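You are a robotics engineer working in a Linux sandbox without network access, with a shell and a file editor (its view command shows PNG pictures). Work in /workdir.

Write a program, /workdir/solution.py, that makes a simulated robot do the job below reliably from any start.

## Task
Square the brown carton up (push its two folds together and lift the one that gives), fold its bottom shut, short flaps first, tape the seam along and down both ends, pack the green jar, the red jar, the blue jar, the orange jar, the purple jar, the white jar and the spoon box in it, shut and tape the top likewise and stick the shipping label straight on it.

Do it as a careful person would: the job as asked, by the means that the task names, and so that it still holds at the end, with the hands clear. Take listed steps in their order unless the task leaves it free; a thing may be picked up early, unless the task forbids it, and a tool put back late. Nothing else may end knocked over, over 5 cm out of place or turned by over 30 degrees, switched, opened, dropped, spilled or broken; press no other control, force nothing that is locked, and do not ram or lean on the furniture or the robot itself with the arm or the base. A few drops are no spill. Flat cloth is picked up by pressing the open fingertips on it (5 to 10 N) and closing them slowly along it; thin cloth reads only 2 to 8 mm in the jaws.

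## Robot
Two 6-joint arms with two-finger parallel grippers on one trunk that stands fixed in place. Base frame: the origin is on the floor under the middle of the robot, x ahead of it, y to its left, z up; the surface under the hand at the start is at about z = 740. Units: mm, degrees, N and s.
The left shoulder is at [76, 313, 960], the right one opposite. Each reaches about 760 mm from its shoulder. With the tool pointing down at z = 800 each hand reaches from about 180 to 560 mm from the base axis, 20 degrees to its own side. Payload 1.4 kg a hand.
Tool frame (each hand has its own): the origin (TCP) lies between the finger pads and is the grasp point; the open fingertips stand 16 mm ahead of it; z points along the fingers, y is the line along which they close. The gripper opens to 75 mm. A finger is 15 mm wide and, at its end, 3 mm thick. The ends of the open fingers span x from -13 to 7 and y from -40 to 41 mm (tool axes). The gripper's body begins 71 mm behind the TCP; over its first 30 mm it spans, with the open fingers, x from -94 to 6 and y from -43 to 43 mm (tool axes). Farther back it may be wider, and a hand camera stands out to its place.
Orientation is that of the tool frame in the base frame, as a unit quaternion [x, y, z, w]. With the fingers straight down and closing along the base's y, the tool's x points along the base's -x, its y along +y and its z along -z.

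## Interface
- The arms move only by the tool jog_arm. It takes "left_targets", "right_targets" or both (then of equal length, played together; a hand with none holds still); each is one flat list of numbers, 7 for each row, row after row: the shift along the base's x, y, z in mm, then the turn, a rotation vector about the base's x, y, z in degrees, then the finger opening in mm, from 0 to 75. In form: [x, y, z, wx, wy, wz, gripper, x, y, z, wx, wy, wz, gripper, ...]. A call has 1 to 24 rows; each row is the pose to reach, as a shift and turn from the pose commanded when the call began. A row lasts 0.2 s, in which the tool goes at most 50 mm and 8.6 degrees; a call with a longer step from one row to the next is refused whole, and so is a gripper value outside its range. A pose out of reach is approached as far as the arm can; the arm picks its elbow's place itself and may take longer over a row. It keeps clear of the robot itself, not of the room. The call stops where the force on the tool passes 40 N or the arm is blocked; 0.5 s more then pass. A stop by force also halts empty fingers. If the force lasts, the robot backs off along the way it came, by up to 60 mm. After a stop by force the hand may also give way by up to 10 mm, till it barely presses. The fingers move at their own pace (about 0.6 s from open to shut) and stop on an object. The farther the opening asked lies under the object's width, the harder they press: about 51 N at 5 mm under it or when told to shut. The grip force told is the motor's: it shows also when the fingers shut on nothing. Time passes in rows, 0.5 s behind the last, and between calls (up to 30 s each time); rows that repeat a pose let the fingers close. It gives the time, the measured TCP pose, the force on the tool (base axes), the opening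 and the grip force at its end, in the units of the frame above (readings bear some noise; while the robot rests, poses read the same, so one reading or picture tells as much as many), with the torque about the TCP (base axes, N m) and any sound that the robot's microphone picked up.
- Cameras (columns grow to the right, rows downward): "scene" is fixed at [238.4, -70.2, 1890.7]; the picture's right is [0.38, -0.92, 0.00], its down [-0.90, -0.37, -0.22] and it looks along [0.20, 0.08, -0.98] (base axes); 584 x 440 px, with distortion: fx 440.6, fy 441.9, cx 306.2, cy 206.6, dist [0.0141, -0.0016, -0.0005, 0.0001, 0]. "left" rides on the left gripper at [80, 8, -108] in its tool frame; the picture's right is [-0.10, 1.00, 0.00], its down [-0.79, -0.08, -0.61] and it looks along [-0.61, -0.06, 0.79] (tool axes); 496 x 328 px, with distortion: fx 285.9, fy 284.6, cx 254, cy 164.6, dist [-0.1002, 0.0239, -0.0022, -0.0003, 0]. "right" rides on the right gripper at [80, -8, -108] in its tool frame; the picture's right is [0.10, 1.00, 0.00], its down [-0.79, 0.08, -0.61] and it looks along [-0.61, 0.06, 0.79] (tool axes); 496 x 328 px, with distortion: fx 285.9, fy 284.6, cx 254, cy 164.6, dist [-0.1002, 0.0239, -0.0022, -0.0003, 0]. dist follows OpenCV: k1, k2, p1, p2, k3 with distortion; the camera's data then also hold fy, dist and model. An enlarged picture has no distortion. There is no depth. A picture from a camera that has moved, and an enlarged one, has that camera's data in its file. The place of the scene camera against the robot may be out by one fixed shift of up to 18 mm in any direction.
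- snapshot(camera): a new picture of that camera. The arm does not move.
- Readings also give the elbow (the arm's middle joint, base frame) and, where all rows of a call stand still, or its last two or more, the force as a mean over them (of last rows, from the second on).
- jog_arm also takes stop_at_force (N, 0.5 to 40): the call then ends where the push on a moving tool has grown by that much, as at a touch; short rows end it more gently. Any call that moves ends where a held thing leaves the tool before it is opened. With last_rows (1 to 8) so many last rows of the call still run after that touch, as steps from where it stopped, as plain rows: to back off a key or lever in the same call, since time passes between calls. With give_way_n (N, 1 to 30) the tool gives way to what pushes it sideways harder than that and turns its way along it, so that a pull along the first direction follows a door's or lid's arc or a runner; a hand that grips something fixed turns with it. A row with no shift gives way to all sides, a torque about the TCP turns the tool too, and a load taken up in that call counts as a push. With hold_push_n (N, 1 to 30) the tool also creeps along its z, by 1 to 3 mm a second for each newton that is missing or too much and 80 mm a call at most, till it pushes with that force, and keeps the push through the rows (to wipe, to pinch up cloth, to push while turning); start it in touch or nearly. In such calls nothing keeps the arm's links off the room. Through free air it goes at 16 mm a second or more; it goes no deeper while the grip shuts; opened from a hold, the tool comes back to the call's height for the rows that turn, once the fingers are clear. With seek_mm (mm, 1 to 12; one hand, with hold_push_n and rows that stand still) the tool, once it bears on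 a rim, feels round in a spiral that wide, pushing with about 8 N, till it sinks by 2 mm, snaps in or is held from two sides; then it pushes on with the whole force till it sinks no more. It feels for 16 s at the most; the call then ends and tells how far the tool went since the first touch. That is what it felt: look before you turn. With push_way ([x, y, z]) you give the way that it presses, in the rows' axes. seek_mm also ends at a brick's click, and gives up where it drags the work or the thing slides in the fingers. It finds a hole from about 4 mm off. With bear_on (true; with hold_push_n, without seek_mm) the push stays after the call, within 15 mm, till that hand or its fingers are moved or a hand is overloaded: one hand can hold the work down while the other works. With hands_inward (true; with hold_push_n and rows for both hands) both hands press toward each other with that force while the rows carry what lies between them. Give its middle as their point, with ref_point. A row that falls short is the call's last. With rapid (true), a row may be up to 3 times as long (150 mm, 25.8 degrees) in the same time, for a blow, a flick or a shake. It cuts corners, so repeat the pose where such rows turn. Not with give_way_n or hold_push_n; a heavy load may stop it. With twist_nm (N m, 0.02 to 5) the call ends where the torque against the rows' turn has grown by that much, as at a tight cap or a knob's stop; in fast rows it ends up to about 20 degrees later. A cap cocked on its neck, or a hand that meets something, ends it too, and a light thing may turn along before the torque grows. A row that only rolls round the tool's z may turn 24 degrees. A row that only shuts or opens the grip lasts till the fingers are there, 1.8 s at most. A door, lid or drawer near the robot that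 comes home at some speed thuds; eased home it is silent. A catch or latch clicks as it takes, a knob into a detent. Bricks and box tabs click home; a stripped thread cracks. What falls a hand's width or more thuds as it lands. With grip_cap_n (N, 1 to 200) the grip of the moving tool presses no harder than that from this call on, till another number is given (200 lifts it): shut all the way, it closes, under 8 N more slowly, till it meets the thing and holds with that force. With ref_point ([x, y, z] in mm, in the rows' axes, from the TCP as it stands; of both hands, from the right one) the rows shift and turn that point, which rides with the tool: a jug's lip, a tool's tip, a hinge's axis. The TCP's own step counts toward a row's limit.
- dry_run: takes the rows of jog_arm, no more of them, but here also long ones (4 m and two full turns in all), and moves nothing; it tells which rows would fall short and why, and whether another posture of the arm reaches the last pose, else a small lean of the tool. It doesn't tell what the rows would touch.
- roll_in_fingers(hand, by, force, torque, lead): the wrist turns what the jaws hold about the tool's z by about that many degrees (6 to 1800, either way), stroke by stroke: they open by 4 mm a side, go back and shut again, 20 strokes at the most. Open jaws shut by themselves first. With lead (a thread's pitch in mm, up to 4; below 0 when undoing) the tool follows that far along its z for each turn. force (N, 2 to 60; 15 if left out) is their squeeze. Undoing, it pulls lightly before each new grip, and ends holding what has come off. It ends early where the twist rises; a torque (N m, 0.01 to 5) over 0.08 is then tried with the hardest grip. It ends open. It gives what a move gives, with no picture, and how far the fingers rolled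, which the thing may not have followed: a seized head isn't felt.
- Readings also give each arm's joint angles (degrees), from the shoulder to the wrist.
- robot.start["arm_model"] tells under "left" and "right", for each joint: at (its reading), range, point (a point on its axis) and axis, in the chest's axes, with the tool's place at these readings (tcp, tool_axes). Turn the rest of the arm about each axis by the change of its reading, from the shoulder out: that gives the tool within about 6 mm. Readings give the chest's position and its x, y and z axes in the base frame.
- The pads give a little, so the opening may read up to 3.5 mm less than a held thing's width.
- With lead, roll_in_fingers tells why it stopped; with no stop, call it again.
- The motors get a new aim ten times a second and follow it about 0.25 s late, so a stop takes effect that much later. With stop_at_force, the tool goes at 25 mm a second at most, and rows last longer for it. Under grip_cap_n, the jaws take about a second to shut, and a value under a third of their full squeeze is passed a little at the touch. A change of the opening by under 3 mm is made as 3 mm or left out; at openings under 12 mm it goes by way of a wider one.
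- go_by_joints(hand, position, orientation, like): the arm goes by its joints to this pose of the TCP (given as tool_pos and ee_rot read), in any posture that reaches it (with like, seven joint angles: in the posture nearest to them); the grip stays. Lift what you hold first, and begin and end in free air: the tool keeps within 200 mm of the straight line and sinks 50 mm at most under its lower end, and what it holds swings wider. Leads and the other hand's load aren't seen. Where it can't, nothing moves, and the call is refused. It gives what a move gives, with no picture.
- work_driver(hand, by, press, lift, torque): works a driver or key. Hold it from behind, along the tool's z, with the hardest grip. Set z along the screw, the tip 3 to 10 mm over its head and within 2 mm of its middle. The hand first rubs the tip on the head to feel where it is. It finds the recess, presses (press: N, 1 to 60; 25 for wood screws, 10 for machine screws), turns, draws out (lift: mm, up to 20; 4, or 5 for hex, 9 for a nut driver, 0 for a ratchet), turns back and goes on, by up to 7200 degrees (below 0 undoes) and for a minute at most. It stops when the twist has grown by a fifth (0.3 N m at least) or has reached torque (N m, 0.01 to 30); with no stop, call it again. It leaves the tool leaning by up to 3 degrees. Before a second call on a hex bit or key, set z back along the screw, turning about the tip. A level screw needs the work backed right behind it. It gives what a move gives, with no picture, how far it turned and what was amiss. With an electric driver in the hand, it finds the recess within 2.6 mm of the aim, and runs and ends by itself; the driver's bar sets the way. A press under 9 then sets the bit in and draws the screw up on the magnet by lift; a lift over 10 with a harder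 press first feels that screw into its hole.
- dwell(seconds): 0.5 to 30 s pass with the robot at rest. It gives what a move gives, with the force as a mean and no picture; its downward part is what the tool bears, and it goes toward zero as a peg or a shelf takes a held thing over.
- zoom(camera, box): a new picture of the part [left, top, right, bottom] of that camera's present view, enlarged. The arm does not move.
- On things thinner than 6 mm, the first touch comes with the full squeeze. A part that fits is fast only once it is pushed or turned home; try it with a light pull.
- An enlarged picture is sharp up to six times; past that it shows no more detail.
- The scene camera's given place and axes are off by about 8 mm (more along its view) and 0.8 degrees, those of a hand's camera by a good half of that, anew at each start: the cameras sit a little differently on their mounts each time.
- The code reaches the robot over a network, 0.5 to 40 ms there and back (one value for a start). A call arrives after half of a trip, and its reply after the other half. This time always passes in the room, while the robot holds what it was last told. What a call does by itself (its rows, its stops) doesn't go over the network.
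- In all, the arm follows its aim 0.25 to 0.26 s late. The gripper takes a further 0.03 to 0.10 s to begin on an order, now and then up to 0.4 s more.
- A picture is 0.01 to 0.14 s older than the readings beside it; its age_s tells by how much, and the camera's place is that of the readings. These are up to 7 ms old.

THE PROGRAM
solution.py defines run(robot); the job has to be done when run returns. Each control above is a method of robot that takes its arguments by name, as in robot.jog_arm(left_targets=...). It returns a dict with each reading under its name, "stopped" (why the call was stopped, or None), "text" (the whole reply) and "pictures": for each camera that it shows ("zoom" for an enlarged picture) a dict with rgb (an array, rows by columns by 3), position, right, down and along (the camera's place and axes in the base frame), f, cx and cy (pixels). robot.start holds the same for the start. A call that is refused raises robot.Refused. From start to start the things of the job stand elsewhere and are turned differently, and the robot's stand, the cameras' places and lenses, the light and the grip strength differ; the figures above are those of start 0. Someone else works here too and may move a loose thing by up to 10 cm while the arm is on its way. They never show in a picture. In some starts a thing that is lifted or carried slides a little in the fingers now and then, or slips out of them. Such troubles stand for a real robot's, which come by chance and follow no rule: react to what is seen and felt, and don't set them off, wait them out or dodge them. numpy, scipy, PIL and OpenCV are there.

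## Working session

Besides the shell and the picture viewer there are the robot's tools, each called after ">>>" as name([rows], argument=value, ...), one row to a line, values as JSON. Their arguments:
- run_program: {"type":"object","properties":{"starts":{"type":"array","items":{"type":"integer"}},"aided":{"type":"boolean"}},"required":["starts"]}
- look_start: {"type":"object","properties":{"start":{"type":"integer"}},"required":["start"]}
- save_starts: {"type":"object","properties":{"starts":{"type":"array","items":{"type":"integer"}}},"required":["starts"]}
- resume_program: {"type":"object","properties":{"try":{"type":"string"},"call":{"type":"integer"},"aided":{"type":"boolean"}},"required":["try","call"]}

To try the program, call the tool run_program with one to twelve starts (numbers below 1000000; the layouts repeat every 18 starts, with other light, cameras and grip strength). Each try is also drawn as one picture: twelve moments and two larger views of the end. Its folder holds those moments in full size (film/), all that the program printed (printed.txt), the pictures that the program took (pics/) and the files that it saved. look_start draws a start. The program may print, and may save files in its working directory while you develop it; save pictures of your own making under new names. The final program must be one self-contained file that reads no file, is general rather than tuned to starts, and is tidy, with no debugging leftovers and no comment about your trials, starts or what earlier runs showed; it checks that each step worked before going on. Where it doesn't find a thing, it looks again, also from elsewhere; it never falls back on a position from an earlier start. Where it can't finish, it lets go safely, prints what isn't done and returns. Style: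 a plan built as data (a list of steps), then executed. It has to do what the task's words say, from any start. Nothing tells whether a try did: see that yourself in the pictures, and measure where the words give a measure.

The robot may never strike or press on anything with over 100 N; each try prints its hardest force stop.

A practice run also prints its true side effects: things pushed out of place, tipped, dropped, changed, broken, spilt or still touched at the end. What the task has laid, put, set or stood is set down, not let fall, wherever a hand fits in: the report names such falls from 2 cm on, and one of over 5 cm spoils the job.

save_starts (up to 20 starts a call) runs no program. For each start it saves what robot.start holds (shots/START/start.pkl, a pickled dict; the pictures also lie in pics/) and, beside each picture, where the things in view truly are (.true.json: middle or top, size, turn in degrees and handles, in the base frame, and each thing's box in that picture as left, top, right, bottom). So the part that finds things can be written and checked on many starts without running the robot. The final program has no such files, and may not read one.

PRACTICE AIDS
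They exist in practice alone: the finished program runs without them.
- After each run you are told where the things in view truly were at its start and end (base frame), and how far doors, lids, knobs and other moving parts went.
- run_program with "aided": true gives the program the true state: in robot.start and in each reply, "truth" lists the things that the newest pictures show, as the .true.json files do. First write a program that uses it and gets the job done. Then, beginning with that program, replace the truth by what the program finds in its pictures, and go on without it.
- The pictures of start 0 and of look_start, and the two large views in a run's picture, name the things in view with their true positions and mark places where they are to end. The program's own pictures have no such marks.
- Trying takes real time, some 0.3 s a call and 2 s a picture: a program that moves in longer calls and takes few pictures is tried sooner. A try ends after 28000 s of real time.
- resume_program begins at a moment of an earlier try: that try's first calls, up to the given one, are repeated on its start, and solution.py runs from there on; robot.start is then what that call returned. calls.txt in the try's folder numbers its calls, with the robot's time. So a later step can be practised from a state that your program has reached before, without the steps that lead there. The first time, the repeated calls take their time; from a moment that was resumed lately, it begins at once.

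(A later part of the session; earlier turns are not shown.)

```bash
cd /workdir; cat src/g_find.py
```

```text
# ---------------------------------------------------------------------------------------------
# Finding things: their outlines are laid over the patches of their colour
# ---------------------------------------------------------------------------------------------

TINTS = {'card': (0.18, 0.25), 'slate': (-0.08, -0.11, -0.23), 'yellow': (0.14, 0.86, -0.08),
         'green': (-0.55, 0.53, -0.18), 'red': (1.0, 0.05, -0.2), 'blue': (-0.47, -0.48, -0.165),
         'orange': (0.57, 0.7, -0.135), 'purple': (0.36, -0.63, -0.15)}


CARD_LEAST = 0.68
def likeness(tints, colour):
    """From 1 where a tint is of this colour to -1 where it is of another."""
    if colour == 'white':
        return np.clip(np.minimum(2 - norm(tints[..., :2]) / 0.07, 2 + tints[..., 2] / 0.04), -1, 1)
    wanted, least = np.float32(TINTS[colour]), CARD_LEAST if colour == 'card' else 0.5
    tints = tints[..., :len(wanted)]
    strength = tints @ wanted / (wanted @ wanted)
    aside = norm(tints - strength[..., None] * wanted) / norm(wanted)
    return np.clip(4 * np.min([strength - least, 2.3 - strength, 0.5 * strength + 0.1 - aside], 0), -1, 1)


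class Outline:
    """Lays the outline of a thing over views.

    Its shape maps numbers to solids, and to others that hide them; `firmness` holds each number toward 0.
    """

    def __init__(self, views, colour, shape, masks, firmness=0):
        self.views, self.shape, self.firmness = views, shape, firmness
        self.likeness = [likeness(view.tints(), colour) * view.clear * (1 - grown(view.covered(map(corners, masks)), 3))
                         for view in views]

    def sums(self, numbers):
        """For each row of numbers, the sum of the likeness within the outline."""
        solids, hiding = self.shape(*np.transpose(numbers))
        hulls = [np.broadcast_to(points, (len(numbers), *points.shape[-2:])) for points in map(corners, solids + hiding)]
        totals = np.zeros(len(numbers))
        for view, image in zip(self.views, self.likeness):
            canvas = np.zeros(image.shape, 'uint8')
            for row, parts in enumerate(zip(*map(view.project, hulls))):
                for number, pixels in enumerate(parts):
                    paint(canvas, pixels, int(number < len(solids)))
                left, top, width, height = cv2.boundingRect(canvas)
                window = np.s_[top:top + height, left:left + width]
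                totals[row] += np.einsum('ij,ij', image[window], canvas[window])
                canvas[window] = 0
        return totals

    def worth(self, numbers):
        return self.sums(numbers) - np.minimum(self.firmness * numbers ** 2, 150).sum(-1)

    def fit(self, starts, steps, halvings=7):
        """The numbers of the most worth, searched from the best of the `starts` in ever finer steps."""
        numbers, steps = starts[self.worth(starts).argmax()], np.diag(steps)[np.flatnonzero(steps)]
        for scale in 0.5 ** np.arange(halvings):
            for _ in range(10):
                here, *around = self.worth(numbers + scale * np.vstack([0 * numbers, steps, -steps]))
                more, less = np.split(np.array(around), 2)
                if max(around) <= here:
                    break
                moves = np.where(more > less, 1, -1) * (np.maximum(more, less) > here)
                moves = np.array([moves, moves * (np.maximum(more, less) == max(around))])
                tries = numbers + scale * moves @ steps
                numbers = tries[self.worth(tries).argmax()]
        return numbers

    def agreement(self, numbers):
        """The share of the outline along which the colour does end."""
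        steps = []
        for view, likeness in zip(self.views, self.likeness):
            shown, hiding = (view.covered(map(corners, solids)) for solids in self.shape(*numbers))
            inside, seen = shown & ~hiding, np.float32(likeness != 0)
            (near, near_weight), (far, far_weight) = (
                [cv2.blur(image * side, (11, 11))[grown(inside, 1) > inside] for image in (likeness, seen)]
                for side in (inside, 1 - inside))
            both = np.minimum(near_weight, far_weight) > 0.3
            steps += list(near[both] / near_weight[both] - far[both] / far_weight[both])
        return (np.array(steps) > 0.45).sum() / (len(steps) + 10)


class Wireframe(Outline):
    """Also lays the rims of a thing's thin panels over the edges in the views."""

    SPAN = np.linspace(-0.88, 0.88, 8)
    RIMS = np.array([vec(SPAN, 0, 1), vec(1, 0, SPAN), vec(-1, 0, SPAN), vec(SPAN, 0, -1)])

    def __init__(self, plainness, views, *more):
        super().__init__(views, *more)
        self.plainness, self.edges = np.array(plainness)[..., None], [view.edges() for view in views]

    def rims(self, numbers):
        """For each row of numbers and each panel: the length of its rims that is borne out, and that is in sight."""
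        panels, _ = self.shape(*np.transpose(numbers))
        poses = np.stack(np.broadcast_arrays(*(panel.pose for panel in panels)), 1)
        halves, back = np.array([panel.half for panel in panels])[:, None], np.linalg.inv(poses)
        lines = at(poses[:, :, None, None], self.RIMS * halves[:, None])
        local = np.float32(lines.reshape(len(poses), 1, -1, 3) @ np.swapaxes(back[..., :3, :3], -1, -2)
                           + place(back)[:, :, None])
        borne = in_sight = 0
        for view, edges in zip(self.views, self.edges):
            eye = np.float32(at(back, place(view.pose)))[:, :, None]
            behind = -local[..., 1] * np.sign(eye[..., 1])
            crossing = local + (eye - local) * (behind / (np.abs(behind) + np.abs(eye[..., 1])))[..., None]
            hidden = ((behind > 2.5) & (np.abs(crossing) < halves)[..., ::2].all(-1)).any(1)
            support, lengths = view.trace(edges, lines)
            lengths = lengths * self.plainness * ~hidden.reshape(lengths.shape)
            borne, in_sight = borne + (support * lengths).sum((-1, -2)), in_sight + lengths.sum((-1, -2))
        return borne, in_sight

    def sums(self, numbers):
        borne, in_sight = self.rims(numbers)
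        return (borne - in_sight / 4).sum(-1) + super().sums(numbers) / 12


def moved(pose, x, y, yaw):
    """A pose shifted over the table and turned about the upright through its origin."""
    return shift(place(pose) + vec(x, y, 0)) @ rot(Z, yaw) @ shift(-place(pose)) @ pose


def around(reach, step, yaws=(0,), more=0):
    """Starts for a search: shifts up to this far, turns, and `more` numbers that begin at 0."""
    shifts = np.arange(-(reach // step), reach // step + 1) * step
    return np.pad(np.hstack(choices(x=shifts, y=shifts, yaw=yaws)), ((0, 0), (0, more)))


LID_RADIUS = 22


def lid_maps(views, grid, step):
    """For a level grid: how round an edge runs about each point at a lid's radius, and the tint within."""
    span = np.arange(-(26 // step), 26 // step + 1) * step
    offsets = span + 1j * span[:, None]
    ring = np.exp(-((np.abs(offsets) - LID_RADIUS) / max(1, step)) ** 2 + 2j * np.angle(offsets))
    ring, disc = ring / np.abs(ring).sum(), np.float32(np.abs(offsets) < 15)
    rounds, tints, weights = 0, 0, 1e-6
    for view in views:
        image, seen = view.sample(view.tints() * np.float32([1, 1, 4]), grid), view.sample(view.clear, grid) > 0.99
        down, right = np.gradient(image, step, axis=(0, 1))
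        edges = ((right + 1j * down) ** 2).sum(-1)
        edges = seen * edges / (np.abs(edges) + 0.02 ** 2)
        weight = cv2.filter2D(np.float32(seen), -1, np.abs(ring)) ** 4 * unit(place(view.pose) - grid)[..., 2] ** 4
        rounds = rounds + weight * (cv2.filter2D(edges.real, -1, ring.real) + cv2.filter2D(edges.imag, -1, ring.imag))
        tints = tints + weight[..., None] * cv2.filter2D(image, -1, disc / disc.sum()) * vec(1, 1, 0.25)
        weights = weights + weight
    return rounds / np.maximum(weights, 0.2), tints / weights[..., None]


Found = namedtuple('Found', 'pose sure more agreement', defaults=((), 0))


def in_front(cell, name):
    """The solids that may hide a part of this thing."""
    return cell.solids('table', 'board', 'clutter', 'unknown', name)


def outline_search(cell, name, colour, shape, yaws, angles=()):
    """A search for a thing near a pose. Its shape may take angles too, which are near the given ones."""
    def search(views, near, reach=110):
        outline = Outline(views, colour,
                          lambda x, y, yaw, *more: shape(moved(near, x, y, yaw), *map(np.add, more, angles)),
                          in_front(cell, name), np.array([0, 0, 0] + [0.15] * len(angles)))
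        numbers = outline.fit(around(reach, 22, yaws, len(angles)), [12, 12, 6] + [8] * len(angles))
        agreement = outline.agreement(numbers)
        print(f'<{name} {agreement:.2f}>', end='')  #dbg
        return Found(moved(near, *numbers[:3]), agreement > 0.66, numbers[3:] + angles, agreement)
    return search


def lid_scores(cell, name, rounds, tints, grid):
    """How much each point of the grid looks like the middle of this jar's lid."""
    return np.minimum(rounds, rounds * likeness(tints, name.split()[0])) * (cell.inside_table(grid) > -30)


def item_search(cell, name):
    if name == SPOON_BOX:
        return outline_search(cell, name, 'yellow', lambda pose: (item_solids(name, pose), []), range(-90, 90, 30))

    def search(views, near, reach=125):
        grid = plane_grid(shift(place(near) + JAR_HEIGHT * Z), reach + 30, reach + 30, 1)
        scores = lid_scores(cell, name, *lid_maps(views, grid, 1), grid) * (norm(grid - grid.mean((0, 1))) < reach + 4)
        return Found(shift(grid.reshape(-1, 3)[scores.argmax()] - JAR_HEIGHT * Z), scores.max() > 0.62)
    return search


def locate(cell, name, search, guess, hands, distance):
    """Looks for a thing where it should be, again from other sides, and then round about."""
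    guesses = [moved(guess, x, y, 0) for x, y in ((0, 0), (0, 0), (130, 0), (0, -130), (-130, 0), (0, 130))]
    earlier = []
    for _ in range(8):
        near, views = guesses.pop(0), []
        for hand in hands:
            views.append(look(cell, hand, at(near @ inv(guess), cell.points(name)), distance, name, unlike=views + earlier))
            if hands.count(hand) == 1 or len(views) == len(hands):
                cell.go_home(hand)
        found, earlier = search(views, near), views
        if found.sure and norm(place(found.pose) - place(near)) < distance / 5:
            return found
        guesses = [found.pose] * bool(found.sure) + guesses or [guess]
    raise Trouble(f'the {name} is not to be seen')


def sleeve_search(cell, angle):
    return outline_search(cell, 'carton', 'card', lambda base, opened: (sleeve_solids(base, opened if angle > 10 else angle), []),
                          (-24, -12, 0, 12, 24), [angle])


def find_sleeve(cell):
    """Finds the lying sleeve, and how far it stands open."""
    def search(views, near):
        return max((sleeve_search(cell, angle)(views, near) for angle in angles), key=lambda found: found.agreement)

    angles = (FLAT_ANGLE, 35, 60, 90) if cell.opened > FLAT_ANGLE else (FLAT_ANGLE,)
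    found = locate(cell, 'carton', search, cell.sleeve, HANDS, 400)
    cell.set_sleeve(found.pose, found.more[0])
    watch(cell)


def box_search(cell, flaps_free=True):
    """A search for the box near a pose, by its colour and its edges. It may be a little out of square."""
    def search(views, near, reach=110):
        def shape(x, y, yaw, skew, *bends):
            box = moved(near, x, y, yaw) @ (np.eye(4) + sin(skew)[..., None, None] * np.outer((1, 0, 0, 0), (0, 1, 0, 0)))
            inside = Solid(box @ rot(X, 90), vec(LONG, SHORT_WALL, SHORT) / 2)
            return [*box_solids(box, [*map(np.add, bends, cell.upper)], cell.lower), inside], []

        lower, masks = (1, 1, 1, 0.5) if cell.lower == UPRIGHT else (0, 0.5, 0.5, 0.5), in_front(cell, 'carton')
        plainness = [(1, 1, 1, 0.5) if free else (0, 0.5, 0.5, 0.5)] * 4 + [(0, 0.5, 0.5, 0)] * 4 + [lower] * 4 + [(0,) * 4]
        frame = Wireframe(plainness, views, 'card', shape, masks, vec(0, 0, 0, 1, *[0.04] * 4))
        starts = around(reach, 22, (-24, -12, 0, 12, 24), 5)
        numbers = Outline(views, 'card', shape, masks).fit(starts, [12, 12, 6, 0, 0, 0, 0, 0], 2)
        numbers = frame.fit(numbers + around(8, 4, (-2, 0, 2), 5), [3, 3, 2, 2, 0, 0, 0, 0], 2)
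        for _ in range(2):
            for side in range(4 * free):
                tries = np.tile(numbers, (38, 1))
                tries[1:, 4 + side] = np.arange(-80, 101, 5) - cell.upper[side]
                numbers = frame.fit(tries, [0], 0)
            numbers = frame.fit(numbers[None], [4, 4, 2, 2] + [4 * free] * 4, 4)
        borne, in_sight = frame.rims(numbers[None])
        support = borne.sum() / (in_sight.sum() + 200)
        print(f'<box {support:.2f} skew {numbers[3]:.0f}>', end='')  #dbg
        return Found(moved(near, *numbers[:3]), support > 0.38, numbers[4:] + cell.upper, frame.worth(numbers[None])[0])

    free = flaps_free and cell.upper != SHUT
    return search


def find_box(cell):
    """Finds the box, and the angles of those upper flaps that show in its outline.

    After a carry it is also looked for in the poses `or_else`, in case it did not follow the hands.
    """
    def search(views, near):
        return max((box_search(cell)(views, shift(place(near - cell.box) * (X + Y)) @ pose)
                    for pose in (cell.box, *cell.or_else)), key=lambda found: found.agreement)

    found = locate(cell, 'carton', search, cell.box, HANDS, 400)
    cell.set_box(found.pose)
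    cell.or_else = []
    watch(cell)
    return found.more


def gun_search(cell):
    def red_parts(gun):
        return [block(gun, (-58, -9.5, -13), (70, 9.5, 13)), drum(gun @ shift(128.7, 27.5, 24.5), 36, 1)], []
    return outline_search(cell, GUN, 'red', red_parts, range(-30, 31, 15))


def find_gun(cell):
    cell.set_thing(GUN, locate(cell, GUN, gun_search(cell), cell.poses[GUN], ['right'] * 2, 320).pose)
    if GUN not in cell.handled:
        cell.gun_home = cell.poses[GUN]


def label_search(cell):
    def feeder_round_label(label):
        return [block(label, (-24, -57, -LABEL_LEVEL), (84, 57, -1))], [label_solid(label)]
    return outline_search(cell, FEEDER, 'slate', feeder_round_label, range(-30, 31, 15))


def find_label(cell):
    cell.set_thing(FEEDER, locate(cell, FEEDER, label_search(cell), cell.poses[FEEDER], ['right'] * 2, 250).pose)


def find_item(cell, name):
    cell.set_thing(name, locate(cell, name, item_search(cell, name), cell.poses[name], ['left'], 260).pose)
def loose(cell):
    """The goods that stand on the table, the nearest to the work first."""
    return sorted(set(ITEMS) & set(cell.things), key=lambda name: norm(place(cell.poses[name]) - WORK))


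def watch(cell):
    """Takes a view from above to compare later ones with, and follows up goods that show at a new place."""
    cell.scene = overview(cell)
    for name in loose(cell):
        found = item_search(cell, name)([cell.scene], cell.poses[name])
        if found.sure and norm(place(found.pose - cell.poses[name])) > 18:
            print('watch', name, I(place(found.pose - cell.poses[name])))  #dbg
            cell.set_thing(name, found.pose)
            find_item(cell, name)


def expect_unmoved(cell):
    """The last look before touching the carton: no card may show where there was none before."""
    before, now = cell.scene, overview(cell)
    was_card = ndimage.binary_fill_holes(grown(np.uint8(likeness(before.tints(), 'card') > -0.3), 2))
    near = grown(now.covered([cell.points('carton')]), 45) * now.clear * before.clear
    strayed = ndimage.binary_opening((likeness(now.tints(), 'card') * near > 0.3) & ~was_card)
    print('strayed', strayed.sum(), end=' ')  #dbg
    expect(strayed.sum() < 60, 'the carton has been moved')
```

```bash
cd /workdir; cat src/h_survey.py src/l_handle.py src/r_plan.py dev/aid.py dev/x18.py
```

```text
# ---------------------------------------------------------------------------------------------
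# Getting to know the table
# ---------------------------------------------------------------------------------------------

BOARD_LEAN, BOARD_SIZE, HIGHEST_THING = 57, vec(300, 420), 80
# Where to look first, from the middle of the flat carton.
BOARD_GUESS, GUN_GUESS, LABEL_GUESS = vec(265, 0, 0), vec(-50, -275, 0), vec(80, -430, 0)
Survey = namedtuple('Survey', 'views scene sightings on_carton')


def board_solid(foot, spare=0):
    """The leaning instruction board and the room behind it, from the middle of its foot."""
    half = BOARD_SIZE[1] / 2 + 5 + 10 * spare
    return block(foot @ rot(Y, -BOARD_LEAN), (0, -half, -250), (BOARD_SIZE[0] + spare, half, spare))


def flat_middle(cell):
    return at(cell.sleeve, -SHORT / 2 * Y)


def fit_flat(cell, views, reach):
    found = sleeve_search(cell, FLAT_ANGLE)(views, cell.sleeve, reach)
    cell.set_sleeve(found.pose, FLAT_ANGLE)
    return found.sure


def correct(cell, views, errors):
    for hand, arm in cell.arms.items():
        arm.errors = errors[hand]
        arm.aim = true_pose(hand, inverse(hand, arm.command), arm.errors)
    for view in views:
        view.pose = view.corrected(errors[view.hand])


def fit_board(foot, points):
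    """The middle of the board's foot, from points of its print."""
    def local(numbers):
        return at(inv(moved(foot, numbers[0], 0, numbers[1]) @ rot(Y, -BOARD_LEAN)), points)

    numbers = vec(0, 0)
    for scale in (30, 8, 2):
        numbers = least_squares(lambda numbers: local(numbers)[:, 2], numbers, loss='cauchy', f_scale=scale).x
    up, across, off = local(numbers).T
    across = np.sort(across[(np.abs(off) < 3) & (up > 25)])
    expect(len(across) > 30, 'the board is not to be seen')
    return moved(foot, numbers[0], 0, numbers[1]) @ shift(0, across[[1, -2]].mean(), 0)


def calibrate(cell):
    """Finds the flat carton and the board, and with their help the errors of the arms' readings."""
    cell.things['unknown'] = [block(np.eye(4), (150, -1500, 700), (1500, 1500, TABLE + HIGHEST_THING + 10))]
    cell.things['board'] = [board_solid(on_table(520, 0), 50)]
    cell.go_home('right', 'left')
    views = []
    for hand in HANDS:
        views += [look(cell, hand, vec(x, -SIDE[hand] * y, TABLE)[None], 450, 'unknown') for x, y in ((450, 150), (350, 0))]
        cell.go_home(hand)
    cell.sleeve = on_table(390, 85)
    fit_flat(cell, views, 200)
    foot = shift(flat_middle(cell) + BOARD_GUESS)
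    cell.things['board'] = [board_solid(foot, 55)]
    board = foot @ rot(Y, -BOARD_LEAN) @ shift(BOARD_SIZE[0] / 2, 0, 0)
    for hand in HANDS:
        views += varied_views(cell, hand, [at(cell.sleeve, (10, -135, FLAT_HEIGHT))], 7)
        views += varied_views(cell, hand, at(board, vec(-30, vec(-90, 90), 0)), 6)
        cell.go_home(hand)
    scene = overview(cell)
    grids = plane_grid(shift(flat_middle(cell) + FLAT_HEIGHT * Z), 180, 240, 0.8), plane_grid(board, 200, 300, 0.8)
    sightings = match_up([*views, scene], grids)
    errors, points, misses = adjust(views, sightings)
    expect(len(points) > 100 and np.median(misses) < 0.5, 'the pictures do not agree with each other')
    correct(cell, views, errors)
    fit_flat(cell, views[:11], 66)
    cell.things['board'] = [board_solid(fit_board(foot, points[sightings.plane == 1]))]
    x, y, _ = at(inv(cell.sleeve), points).T
    on_carton = (sightings.plane == 0) & (np.abs(x) < LONG_WALL / 2) & (np.abs(y + SHORT) < LONG / 2)
    cell.survey = Survey(views, scene, sightings, on_carton)
    settle(cell)


def settle(cell, touches=()):
    """Works out the errors of the arms and the fixed camera, and with them the carton's and the board's places."""
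    views, scene, sightings, on_carton = cell.survey
    errors, points, _ = adjust(views, sightings, on_carton, touches)
    correct(cell, views, errors)
    own = sightings.view == len(views)
    cell.scene_error = scene_error(scene, sightings.ray[own], points[sightings.point[own]])
    expect(fit_flat(cell, views[:11], 22), 'the flat carton is not to be seen')
    cell.flat = cell.sleeve
    cell.board = fit_board(shift(flat_middle(cell) + BOARD_GUESS), points[sightings.plane == 1])
    cell.things['board'] = [board_solid(cell.board)]


def map_clutter(cell, views):
    """Blocks round whatever else stands on the goods' side of the table."""
    grid = plane_grid(shift(flat_middle(cell) + vec(120, 440, 55)), 260, 300, 5)
    odd = seen = 0
    for view in views:
        free = view.clear * (1 - grown(view.covered(map(corners, cell.solids('table', 'unknown'))), 4))
        weight = view.sample(free, grid) * unit(place(view.pose) - grid)[..., 2] ** 4
        odd, seen = odd + weight * (norm(view.sample(view.tints(), grid)[..., :2]) > 0.15), seen + weight
    patches, count = ndimage.label(ndimage.binary_opening(odd > 0.6 * seen + 0.05, iterations=2))
    boxes = [cv2.minAreaRect(np.float32(grid[patches == number + 1, :2])) for number in range(count)]
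    return [block(on_table(*middle, yaw), (-long / 2 - 5, -wide / 2 - 5, 0), (long / 2 + 5, wide / 2 + 5, HIGHEST_THING - 8))
            for middle, (long, wide), yaw in boxes if long * wide > 3000]


def footing(cell, names):
    """The corners of the part of the table that these things span."""
    points = np.vstack([cell.points(name) for name in names])[:, :2]
    return np.array([points.min(0), points.max(0)])


def survey(cell):
    """Finds the tape gun, the label, the goods and what else stands near them."""
    middle = flat_middle(cell)
    cell.set_thing(GUN, shift(middle + GUN_GUESS + GUN_LEVEL * Z))
    find_gun(cell)
    cell.set_thing(FEEDER, shift(middle + LABEL_GUESS + LABEL_LEVEL * Z))
    find_label(cell)
    near, right = footing(cell, ['carton'])[0]
    cell.table = np.array([(near, right), (place(cell.board)[0] + 120, middle[1] + 540)])
    region = on_table(*cell.table.mean(0))
    points = plane_grid(region, *np.diff(cell.table, axis=0)[0] / 2, 30).reshape(-1, 3)
    bare = gap(np.c_[points, 0 * points[:, 0]][:, None], cell.solids('table', 'unknown')) > 15
    views = scan(cell, 'left', points[bare] + JAR_HEIGHT * Z, 8)
    cell.go_home('left')
    grid = plane_grid(region @ shift(0, 0, JAR_HEIGHT), 320, 400, 2)
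    rounds, tints = lid_maps(cell.survey.views + views, grid, 2)
    for name in ITEMS[:-1]:
        scores = lid_scores(cell, name, rounds, tints, grid)
        print(name, round(scores.max(), 2), end=' ')  #dbg
        cell.set_thing(name, shift(grid.reshape(-1, 3)[scores.argmax()] - JAR_HEIGHT * Z))
        if scores.max() < 0.5:
            find_item(cell, name)
    found = item_search(cell, SPOON_BOX)(views, region, 330)
    cell.set_thing(SPOON_BOX, found.pose)
    if not found.sure:
        find_item(cell, SPOON_BOX)
    cell.things['clutter'] = map_clutter(cell, views)
    cell.table = footing(cell, ('carton', FEEDER, *ITEMS))
    del cell.things['unknown']


def touch_table(cell, hand, wish):
    """Presses the fingertips lightly on a bare spot near the wished one, and tells the joints' readings there."""
    c = choices(x=range(200, 620, 20), y=range(-500, 501, 20))
    spots = on_table(c.x, c.y, atan2(c.y - BASE[hand][1], c.x - BASE[hand][0]))
    costs = np.where(cell.inside_table(place(spots)) > -10, norm(place(spots) - wish) / 150, np.inf)
    above, near = cell.choose(hand, spots @ shift(0, 0, vec(70, 5)) @ DOWN @ shift(-TOUCH_POINT), 0, costs).way
    cell.travel(hand, above, 0)
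    cell.move(speed=15, hold=1, **{hand: Aim(near)})
    friction = max(0, -cell.felt(hand)[2])
    print('friction', round(friction, 1), end=' ')  #dbg
    expect(cell.press(hand, -Z, friction + 5, most=20) < 20, 'the fingertips did not meet the table')
    joints = cell.arms[hand].joints
    print('touch', hand, at(cell.arms[hand].pose, TOUCH_POINT))  #dbg
    cell.move(speed=20, **{hand: Aim(above)})
    return hand, joints


def feel_table(cell):
    """Touches the table near and far with each hand, which settles the heights of the fingertips."""
    touches = []
    for hand in HANDS:
        touches += [touch_table(cell, hand, flat_middle(cell) + vec(x, -SIDE[hand] * y, 0))
                    for x, y in ((-110, 220), (150, 130))]
        cell.go_home(hand)
    settle(cell, touches)
    cell.survey = None
    print('after', [at(true_pose(h, j, cell.arms[h].errors), TOUCH_POINT)[2].round(1) for h, j in touches])  #dbg


# ---------------------------------------------------------------------------------------------
# Picking things up and setting them down
# ---------------------------------------------------------------------------------------------

def holds_on(arm):
    return abs(arm.width - arm.load.width) < 6


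def pick_up(cell, hand, load):
    """From the start of the load's way, goes down it, grips and comes up again."""
    arm = cell.arms[hand]
    cell.move(speed=15, hold=1, **{hand: map(Aim, load.way[1:])})
    if abs(cell.grip(hand, 0) - load.width) > 6:
        cell.grip(hand, load.opening)
        raise Trouble(f'the hand missed the {load.name}')
    arm.load = load
    cell.handled.add(load.name)
    del cell.things[load.name]
    cell.move(speed=14, **{hand: map(Aim, load.way[::-1])})
    held_rep(cell, hand, 'lifted')  #dbg


def put_down(cell, hand, way, opening, way_out):
    """From the start of a way, goes down it till the load stands, which may hang lower than it was taken."""
    arm, load = cell.arms[hand], cell.arms[hand].load
    held_rep(cell, hand, 'carried')  #dbg
    cell.move(speed=18, hold=1, **{hand: map(Aim, way[1:-2])})
    cell.move(speed=5, hold=1, stop_at_force=22, **{hand: map(Aim, way[-2:])})
    cell.st('down', [hand])  #dbg
    expect(holds_on(arm), f'the {load.name} slipped out of the hand')
    expect(norm(place(arm.pose - way[-1])) < 24, f'something is in the way of the {load.name}')
    arm.load = NO_LOAD
    cell.grip(hand, opening)
    cell.set_thing(load.name, way[-1] @ inv(load.grasp))
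    cell.move(speed=15, **{hand: map(Aim, way_out)})


def put_back(cell, hand):
    """Sets the load down where it was taken, or, if it has been lost, notes where to look for it."""
    arm, load = cell.arms[hand], cell.arms[hand].load
    if holds_on(arm):
        cell.travel(hand, load.way[0])
        put_down(cell, hand, load.way, load.opening, load.way[-2::-1])
    else:
        taken, lost = (pose @ inv(load.grasp) for pose in (load.way[-1], arm.pose))
        cell.set_thing(load.name, moved(taken, *place(lost - taken)[:2], wrap(heading(lost) - heading(taken))))
        arm.load = NO_LOAD


# ---------------------------------------------------------------------------------------------
# The plan, and carrying it out
# ---------------------------------------------------------------------------------------------

Step = namedtuple('Step', 'name action arguments', defaults=((),))
PLAN = [
    Step('measure the arms against the carton and the board', calibrate),
    Step('find the things on the table', survey),
    Step('feel the height of the table', feel_table),
    Step('square the carton up', square),
    Step('stand it bottom up', turn_up, (True, FOR_FOLDING)),
    Step('fold the bottom shut', fold_bottom),
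    Step('tape the bottom', tape_seam),
    Step('turn it right side up', turn_up, (False, FOR_PACKING)),
    Step('spread the short top flaps', fold_flaps, (SPREAD_SHORT, FOR_PACKING)),
    *(Step(f'pack the {name}', pack, (name,)) for name in ITEMS),
    Step('raise the short top flaps', fold_flaps, (RAISE_SHORT, FOR_RAISING)),
    Step('fold the top shut', fold_top),
    Step('tape the top', tape_seam),
    Step('stick the label on', label_box),
    Step('put the tape gun back', return_gun),
]
TRIES = 4


def let_go(cell, keep=None):
    """After trouble: sets down what the hands hold, except the thing `keep`, and takes them out of the way."""
    for arm in cell.arms.values():
        arm.aim, arm.force, arm.contact = arm.pose, np.zeros(3), TIP * Z
    for hand, arm in cell.arms.items():
        opening = arm.opening if arm.load.name else max(arm.opening, 8)
        cell.move(speed=12, **{hand: [Aim(None, opening), Aim(shift(0, 0, 30) @ arm.aim @ shift(0, 0, -15))]})
    for hand in sorted(HANDS, key=lambda hand: bool(cell.arms[hand].load.name)):
        if cell.arms[hand].load.name not in (None, keep):
            put_back(cell, hand)
        cell.go_home(hand)


def attempt(cell, step):
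    """Tries a step several times, and tells whether it worked."""
    for number in range(TRIES):
        try:
            if number:
                let_go(cell, keep=LABEL)
            if number and cell.box is not None:
                find_box(cell)
            step.action(cell, *step.arguments)
            return True
        except (Trouble, cell.robot.Refused) as trouble:
            print(f'{step.name}: {trouble}')
            cell.troubled()  #dbg
    return False


def run(robot):
    cell = Cell(robot)
    for number, step in enumerate(PLAN):
        if not attempt(cell, step):
            attempt(cell, Step('let go', let_go))
            print('Not done:', '; '.join(step.name for step in PLAN[number:]))
            return
    print('The carton is packed, taped and labelled.')
# ---- development aids (never in the final program)
import pickle, time, sys, resource
np.set_printoptions(precision=1, suppress=True, linewidth=170)
def I(v): return '['+' '.join(f'{x:.0f}' for x in np.ravel(v))+']'
class Dev(Cell):
    def __init__(s,robot,cal=None):
        IN_SIM.append(1); Cell.__init__(s,robot); s.log=[]; s.n=0; s.truth={}; s.x={}; s.see(robot.start)
        if 'scene' in robot.start.get('pictures',{}): s.scene_cam={k:v for k,v in robot.start['pictures']['scene'].items() if k!='rgb'}
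    def see(s,r):
        s.t=r.get('t',getattr(s,'t',0)); s.fresh={t['name'] for t in r.get('truth',[])}
        for t in r.get('truth',[]): s.truth[t['name']]=t
    def call(s,control,**kw):
        r=Cell.call(s,control,**kw); s.n+=1; s.see(r)
        extra=[l for l in r['text'].split('\n') if l and not any(l.startswith(k) for k in('stops so','t:','left_','right_','chest','left joints','right joints'))]
        if extra and control=='jog_arm' and not('stop_at_force' in kw and len(extra)==1): print(f'[{s.n}]',[e[:150] for e in extra])
        s.log.append(dict({k:v for k,v in r.items() if k not in('pictures','text','arm_model')},n=s.n,control=control,cams={c:{k:v for k,v in p.items() if k!='rgb'} for c,p in r.get('pictures',{}).items()},
            arms={h:dict(pose=a.pose,reading=a.reading,errors=a.errors) for h,a in s.arms.items()}))
        return r
    def mark(s,name):
        """state for resume_program"""
        st={k:v for k,v in s.__dict__.items() if k not in('robot','log','survey')}
        open(f'state_{name}.pkl','wb').write(pickle.dumps(plain(st)))
    def troubled(s):
        import traceback; print('   at',' < '.join(f'{f.name}:{f.lineno}' for f in traceback.extract_tb(sys.exc_info()[2])[::-1]),f'[{s.n}]'); s.troubles=getattr(s,'troubles',[])+[str(sys.exc_info()[1])[:60]]; s.snap('scene'); s.ang()
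    def save(s): pickle.dump(s.log,open('log.pkl','wb'))
    def snap(s,c): return s.call('snapshot',camera=c)['pictures'][c]
    def zoom_at(s,p,size):
        c=s.scene_cam; d=np.asarray(p,float)-c['position']; z=d@c['along']; u=c['cx']+c['f']*(d@c['right'])/z; v=c['cy']+c['f']*(d@c['down'])/z
        w=min(size*c['f']/z/2,219); u=np.clip(u,w*1.32,584-w*1.32); v=np.clip(v,w,440-w)
        return s.call('zoom',camera='scene',box=[int(b) for b in(max(0,u-w*1.32),v-w,min(584,u+w*1.32),v+w)])
    def st(s,tag='',hs=HANDS):
        o=f'[{s.n}] {tag}'
        for h in hs:
            a=s.arms[h]; p=at(a.pose,a.contact); o+=f' |{h[0].upper()} p{I(p)} e{I(p-at(a.aim,a.contact))} F{a.push()} w{a.width:.0f}'
        print(o)
    def ang(s,tag=''):
        print('   ',tag,' '.join(f"{''.join(w[0] for w in n.split()[2:])}={t['now']:.0f}{'' if n in s.fresh else '?'}" for n,t in sorted(s.truth.items(),key=lambda x:x[0][::-1]) if 'now' in t and 'carton' in n and n not in('brown carton back wall',) and abs(t['now'])>1.5),
              *[f"{I(t['centre'])} y{t['yaw']:.0f} t{t['tilt']}" for n,t in s.truth.items() if n=='brown carton'])
def plain(o):
    if isinstance(o,tuple) and hasattr(o,'_fields'): return {'@t':type(o).__name__,'v':[plain(x) for x in o]}
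    if isinstance(o,dict): return {k:plain(v) for k,v in o.items()}
    if isinstance(o,(list,tuple)): return type(o)(plain(x) for x in o)
    if type(o).__name__ in globals() and hasattr(o,'__dict__'): return {'@o':type(o).__name__,'v':plain(o.__dict__)}
    return o
def unplain(o):
    if isinstance(o,dict):
        if o.get('@t')=='Load' and len(o['v'])<8: return NO_LOAD
        if '@t' in o: return globals()[o['@t']](*[unplain(x) for x in o['v']])
        if '@o' in o: x=object.__new__(globals()[o['@o']]); x.__dict__.update(unplain(o['v'])); return x
        return {k:unplain(v) for k,v in o.items()}
    if isinstance(o,(list,tuple)): return type(o)(unplain(x) for x in o)
    return o
def resume(robot,run,name):
    import glob; IN_SIM.append(1)
    d=object.__new__(Dev); d.__dict__.update(unplain(pickle.load(open(glob.glob(f'/workdir/runs/{run}*/state_{name}.pkl')[0],'rb')))); d.robot=robot; d.log=[]; d.views=[]; d.__dict__.setdefault('or_else',[]); [a.__dict__.setdefault('stopped',False) for a in d.arms.values()]
    return d
def truth_things(d):
    for n,t in d.truth.items():
        T=on_table(*t['centre'][:2],t.get('yaw',0)) if 'centre' in t else None
        if n.endswith('jar'): d.things[n]=[drum(T,24,56)]
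        if n=='spoon box': d.things[n]=[block(T,(-58,-17,0),(58,17,32))]
def true_box(d,bottom_up):
    """pose of the upright carton (z up) from the truth"""
    t=d.truth['brown carton']
    c=np.array(t['centre'],float); near=d.guess
    yaw=heading(near)+wrap(t['yaw']-heading(near),180); y=along(rot(Z,yaw),Y); s=np.sign((place(near)-c)@y)
    T=shift(c+s*76.75*y)@rot(Z,yaw); T[2,3]=TABLE+(HALF_FLAT if bottom_up else 49); return T
def true_gun(d):
    g=d.truth['red tape gun']; return on_table(*g['handles'][0][:2],g['yaw'])@shift(0,0,GUN_LEVEL)
def gun_now(d,tag=''):
    g=d.truth['red tape gun']; a=d.arms['right']; G=a.pose@inv(d.grasp)
    print(tag,GUN,I(g['centre']),I(g['handles'][0]),g['yaw'],g['tilt'],'' if 'red tape gun' in d.fresh else 'STALE','model',I(at(G,(92.7,17.8,0))),I(place(G)))
def tape_rep(d,seam,tag,pic=230):
    R=d.arms['right']; L=d.arms['left']; p=at(inv(seam)@R.pose,R.contact); Gn=inv(seam)@R.pose@inv(TAPE_GRASP)
    if pic: d.zoom_at(at(R.pose,R.contact),pic)
    else: d.snap('scene')
    g=d.truth['red tape gun']; t=d.truth['brown carton']
    print(f'[{d.n}]',tag,'roller',I(p),'e',I(atan2(-Gn[2,0],-Gn[0,0])),'axis',I(100*Gn[:3,2]),'F',along(inv(seam),R.push()),'L',along(inv(seam),L.push()),'gun',held_error(d,'right'),'box',box_error(d),'t',t['tilt'])
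def held_error(d,hand):
    a=d.arms[hand]; n={GUN:'red tape gun',LABEL:'shipping label'}.get(a.load.name,a.load.name); t=d.truth[n]; G=inv(d.gauge@a.pose@inv(a.load.grasp))
    if a.load.name==GUN: o=I(at(G,t['handles'][0]))+I(at(G,t['centre'])-(92.7,17.8,0))
    else: o=I(at(G,t['centre']))+f" t{t['tilt']}"
    return o+('' if n in d.fresh else '?')
def held_rep(d,hand,tag):
    d.tag=tag; take_view(d,hand); d.tag=''; print(f'[{d.n}] held',tag,held_error(d,hand),'w',d.arms[hand].width)
def pack_rep(d):
    F=inv(d.gauge@floor(d.box)); print('   packed',' '.join(f"{n[0]}{I(at(F,d.truth[n]['centre']))}t{d.truth[n]['tilt']}{'' if n in d.fresh else '?'}" for n in d.packed))
def label_rep(d,tag,size=260):
    d.zoom_at(at(lid(d.box),(0,0,20)),size); t=d.truth['shipping label']; print(tag,I(at(inv(lid(d.box)),t['centre'])),round(wrap(t['yaw']-90-heading(d.box),180)),t['tilt'],t['foot_top_z'],'' if t['name'] in d.fresh else 'STALE'); d.ang()

_take_view=take_view; _overview=overview
def keep_view(cell,v):
    if not IN_SIM: return v
    o=dict(v.__dict__,n=cell.n,truth={k:cell.truth[k] for k in cell.fresh},tag=getattr(cell,'tag',''),arms={h:dict(pose=a.pose,width=a.width,load=a.load,errors=a.errors) for h,a in cell.arms.items()})
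    o['clear']=cv2.imencode('.png',np.uint8(o['clear']*255))[1]; o['rgb']=cv2.imencode('.png',np.ascontiguousarray(o['rgb']))[1]
    o['cell']={k:getattr(cell,k,None) for k in('things','box','upper','lower','sleeve','opened','poses','gauge','table','packed')}
    with open('views.pkl','ab') as f: pickle.dump([plain(o)],f)
    return v
def take_view(cell,hand,pose=None): return keep_view(cell,_take_view(cell,hand,pose))
def overview(cell): return keep_view(cell,_overview(cell))
def load_views(f):
    V=[]; f=open(f,'rb'); O=[]
    while f.peek(1): O+=pickle.load(f)
    for o in O:
        v=object.__new__(HandView if 'hand' in o else View); v.__dict__.update(unplain(o)); v.clear=np.float32(cv2.imdecode(v.clear,-1)/255); v.rgb=cv2.imdecode(v.rgb,-1); V.append(v)
        if hasattr(v,'distortion'):
            K=np.vstack([np.c_[np.diag(v.focus),v.centre],Z]); m,_=cv2.initUndistortRectifyMap(K,np.array(v.distortion,float),None,K,v.rgb.shape[1::-1],cv2.CV_32FC2)
            v.rgb=cv2.remap(v.rgb,m,None,cv2.INTER_CUBIC); v.clear=np.float32(cv2.remap(v.clear,m,None,cv2.INTER_NEAREST))
    return V
def true_flat(d):
    c=d.truth['brown carton']; return on_table(*c['centre'][:2],c['yaw']+90)@shift(0,-75,0)

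import builtins
def print(*a,**k):
    """everything goes to out.txt; only say() reaches the reply"""
    if 'FAKE' in globals() or not IN_SIM: return builtins.print(*a,**k)
    with open('out.txt','a') as f: builtins.print(*a,**k,file=f)
def say(*a): builtins.print(*a)
IN_SIM=[]
def compare_truth(d):
    """perceived places against the truth, after a rigid fit (kept as d.gauge: mine -> true)"""
    T=d.truth; P={n:(place(d.poses[n]),T[n]['centre']) for n in ITEMS if n in T}
    P.update(flat=(place(d.sleeve),T['brown carton']['centre']),gun=(place(d.poses[GUN]),T['red tape gun']['handles'][0]),label=(place(d.poses[FEEDER]),T['shipping label']['centre']))
    A,B=[np.array([[*p[k][:2],0] for p in P.values()]) for k in(0,1)]
    r=least_squares(lambda x:(at(shift(*x[:2],0)@rot(Z,x[2]),A)-B)[:,:2].ravel(),np.zeros(3),loss='soft_l1'); d.gauge=shift(*r.x[:2],0)@rot(Z,r.x[2])
    return f'gauge{r.x} '+' '.join(f'{n[:3]}{I(e)}' for n,e in zip(P,r.fun.reshape(-1,2)))+' yaw'+str(vec(wrap(heading(d.sleeve)-T['brown carton']['yaw']-90),wrap(heading(d.poses[GUN])-T['red tape gun']['yaw']),wrap(heading(d.poses[FEEDER])-T['shipping label']['yaw']-90),wrap(heading(d.poses[SPOON_BOX])-T[SPOON_BOX]['yaw'],180))+r.x[2])

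def report(d,name,found,true):
    e=at(d.gauge,place(found))-true; print('   found',name,I(place(found)),I(heading(found)),'err',I(e),'' if name in d.fresh else '?')
def box_error(d):
    t=d.truth['brown carton']; B=d.gauge@d.box; c=at(inv(B),t['centre'])
    return f"err {I([c[0],abs(c[1])-76.75,c[2]])} yaw {wrap(heading(B)-t['yaw'],180):.1f}{'' if 'brown carton' in d.fresh else '?'}"
_find_box=find_box
def find_box(d):
    r=_find_box(d); print('   box',I(place(d.box)),I(heading(d.box)),box_error(d) if hasattr(d,'gauge') else '',I(r),end=''); d.ang(); return r
def go(d,first=0,last=99):
    t0=time.time(); k=first
    try:
        for k,step in list(enumerate(PLAN))[first:last]:
            print(f'== {k} {step.name} [call {d.n} t={d.t:.0f} real {time.time()-t0:.0f} cpu {time.process_time():.0f} mem {resource.getrusage(resource.RUSAGE_SELF).ru_maxrss//1024}]'); d.mark(str(k))
            if not attempt(d,step): say('FAILED',k,step.name,getattr(d,'troubles',[])); return
            if k==2: print(compare_truth(d))
        d.mark(str(k+1)); say('done',getattr(d,'troubles',[]))
    except Exception:
        import traceback; print(traceback.format_exc()); say('CRASH',k,traceback.format_exc()[-200:])
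    finally:
        print('memory',resource.getrusage(resource.RUSAGE_SELF).ru_maxrss//1024,'cpu',round(time.process_time()))
def run(robot): go(Dev(robot))
```

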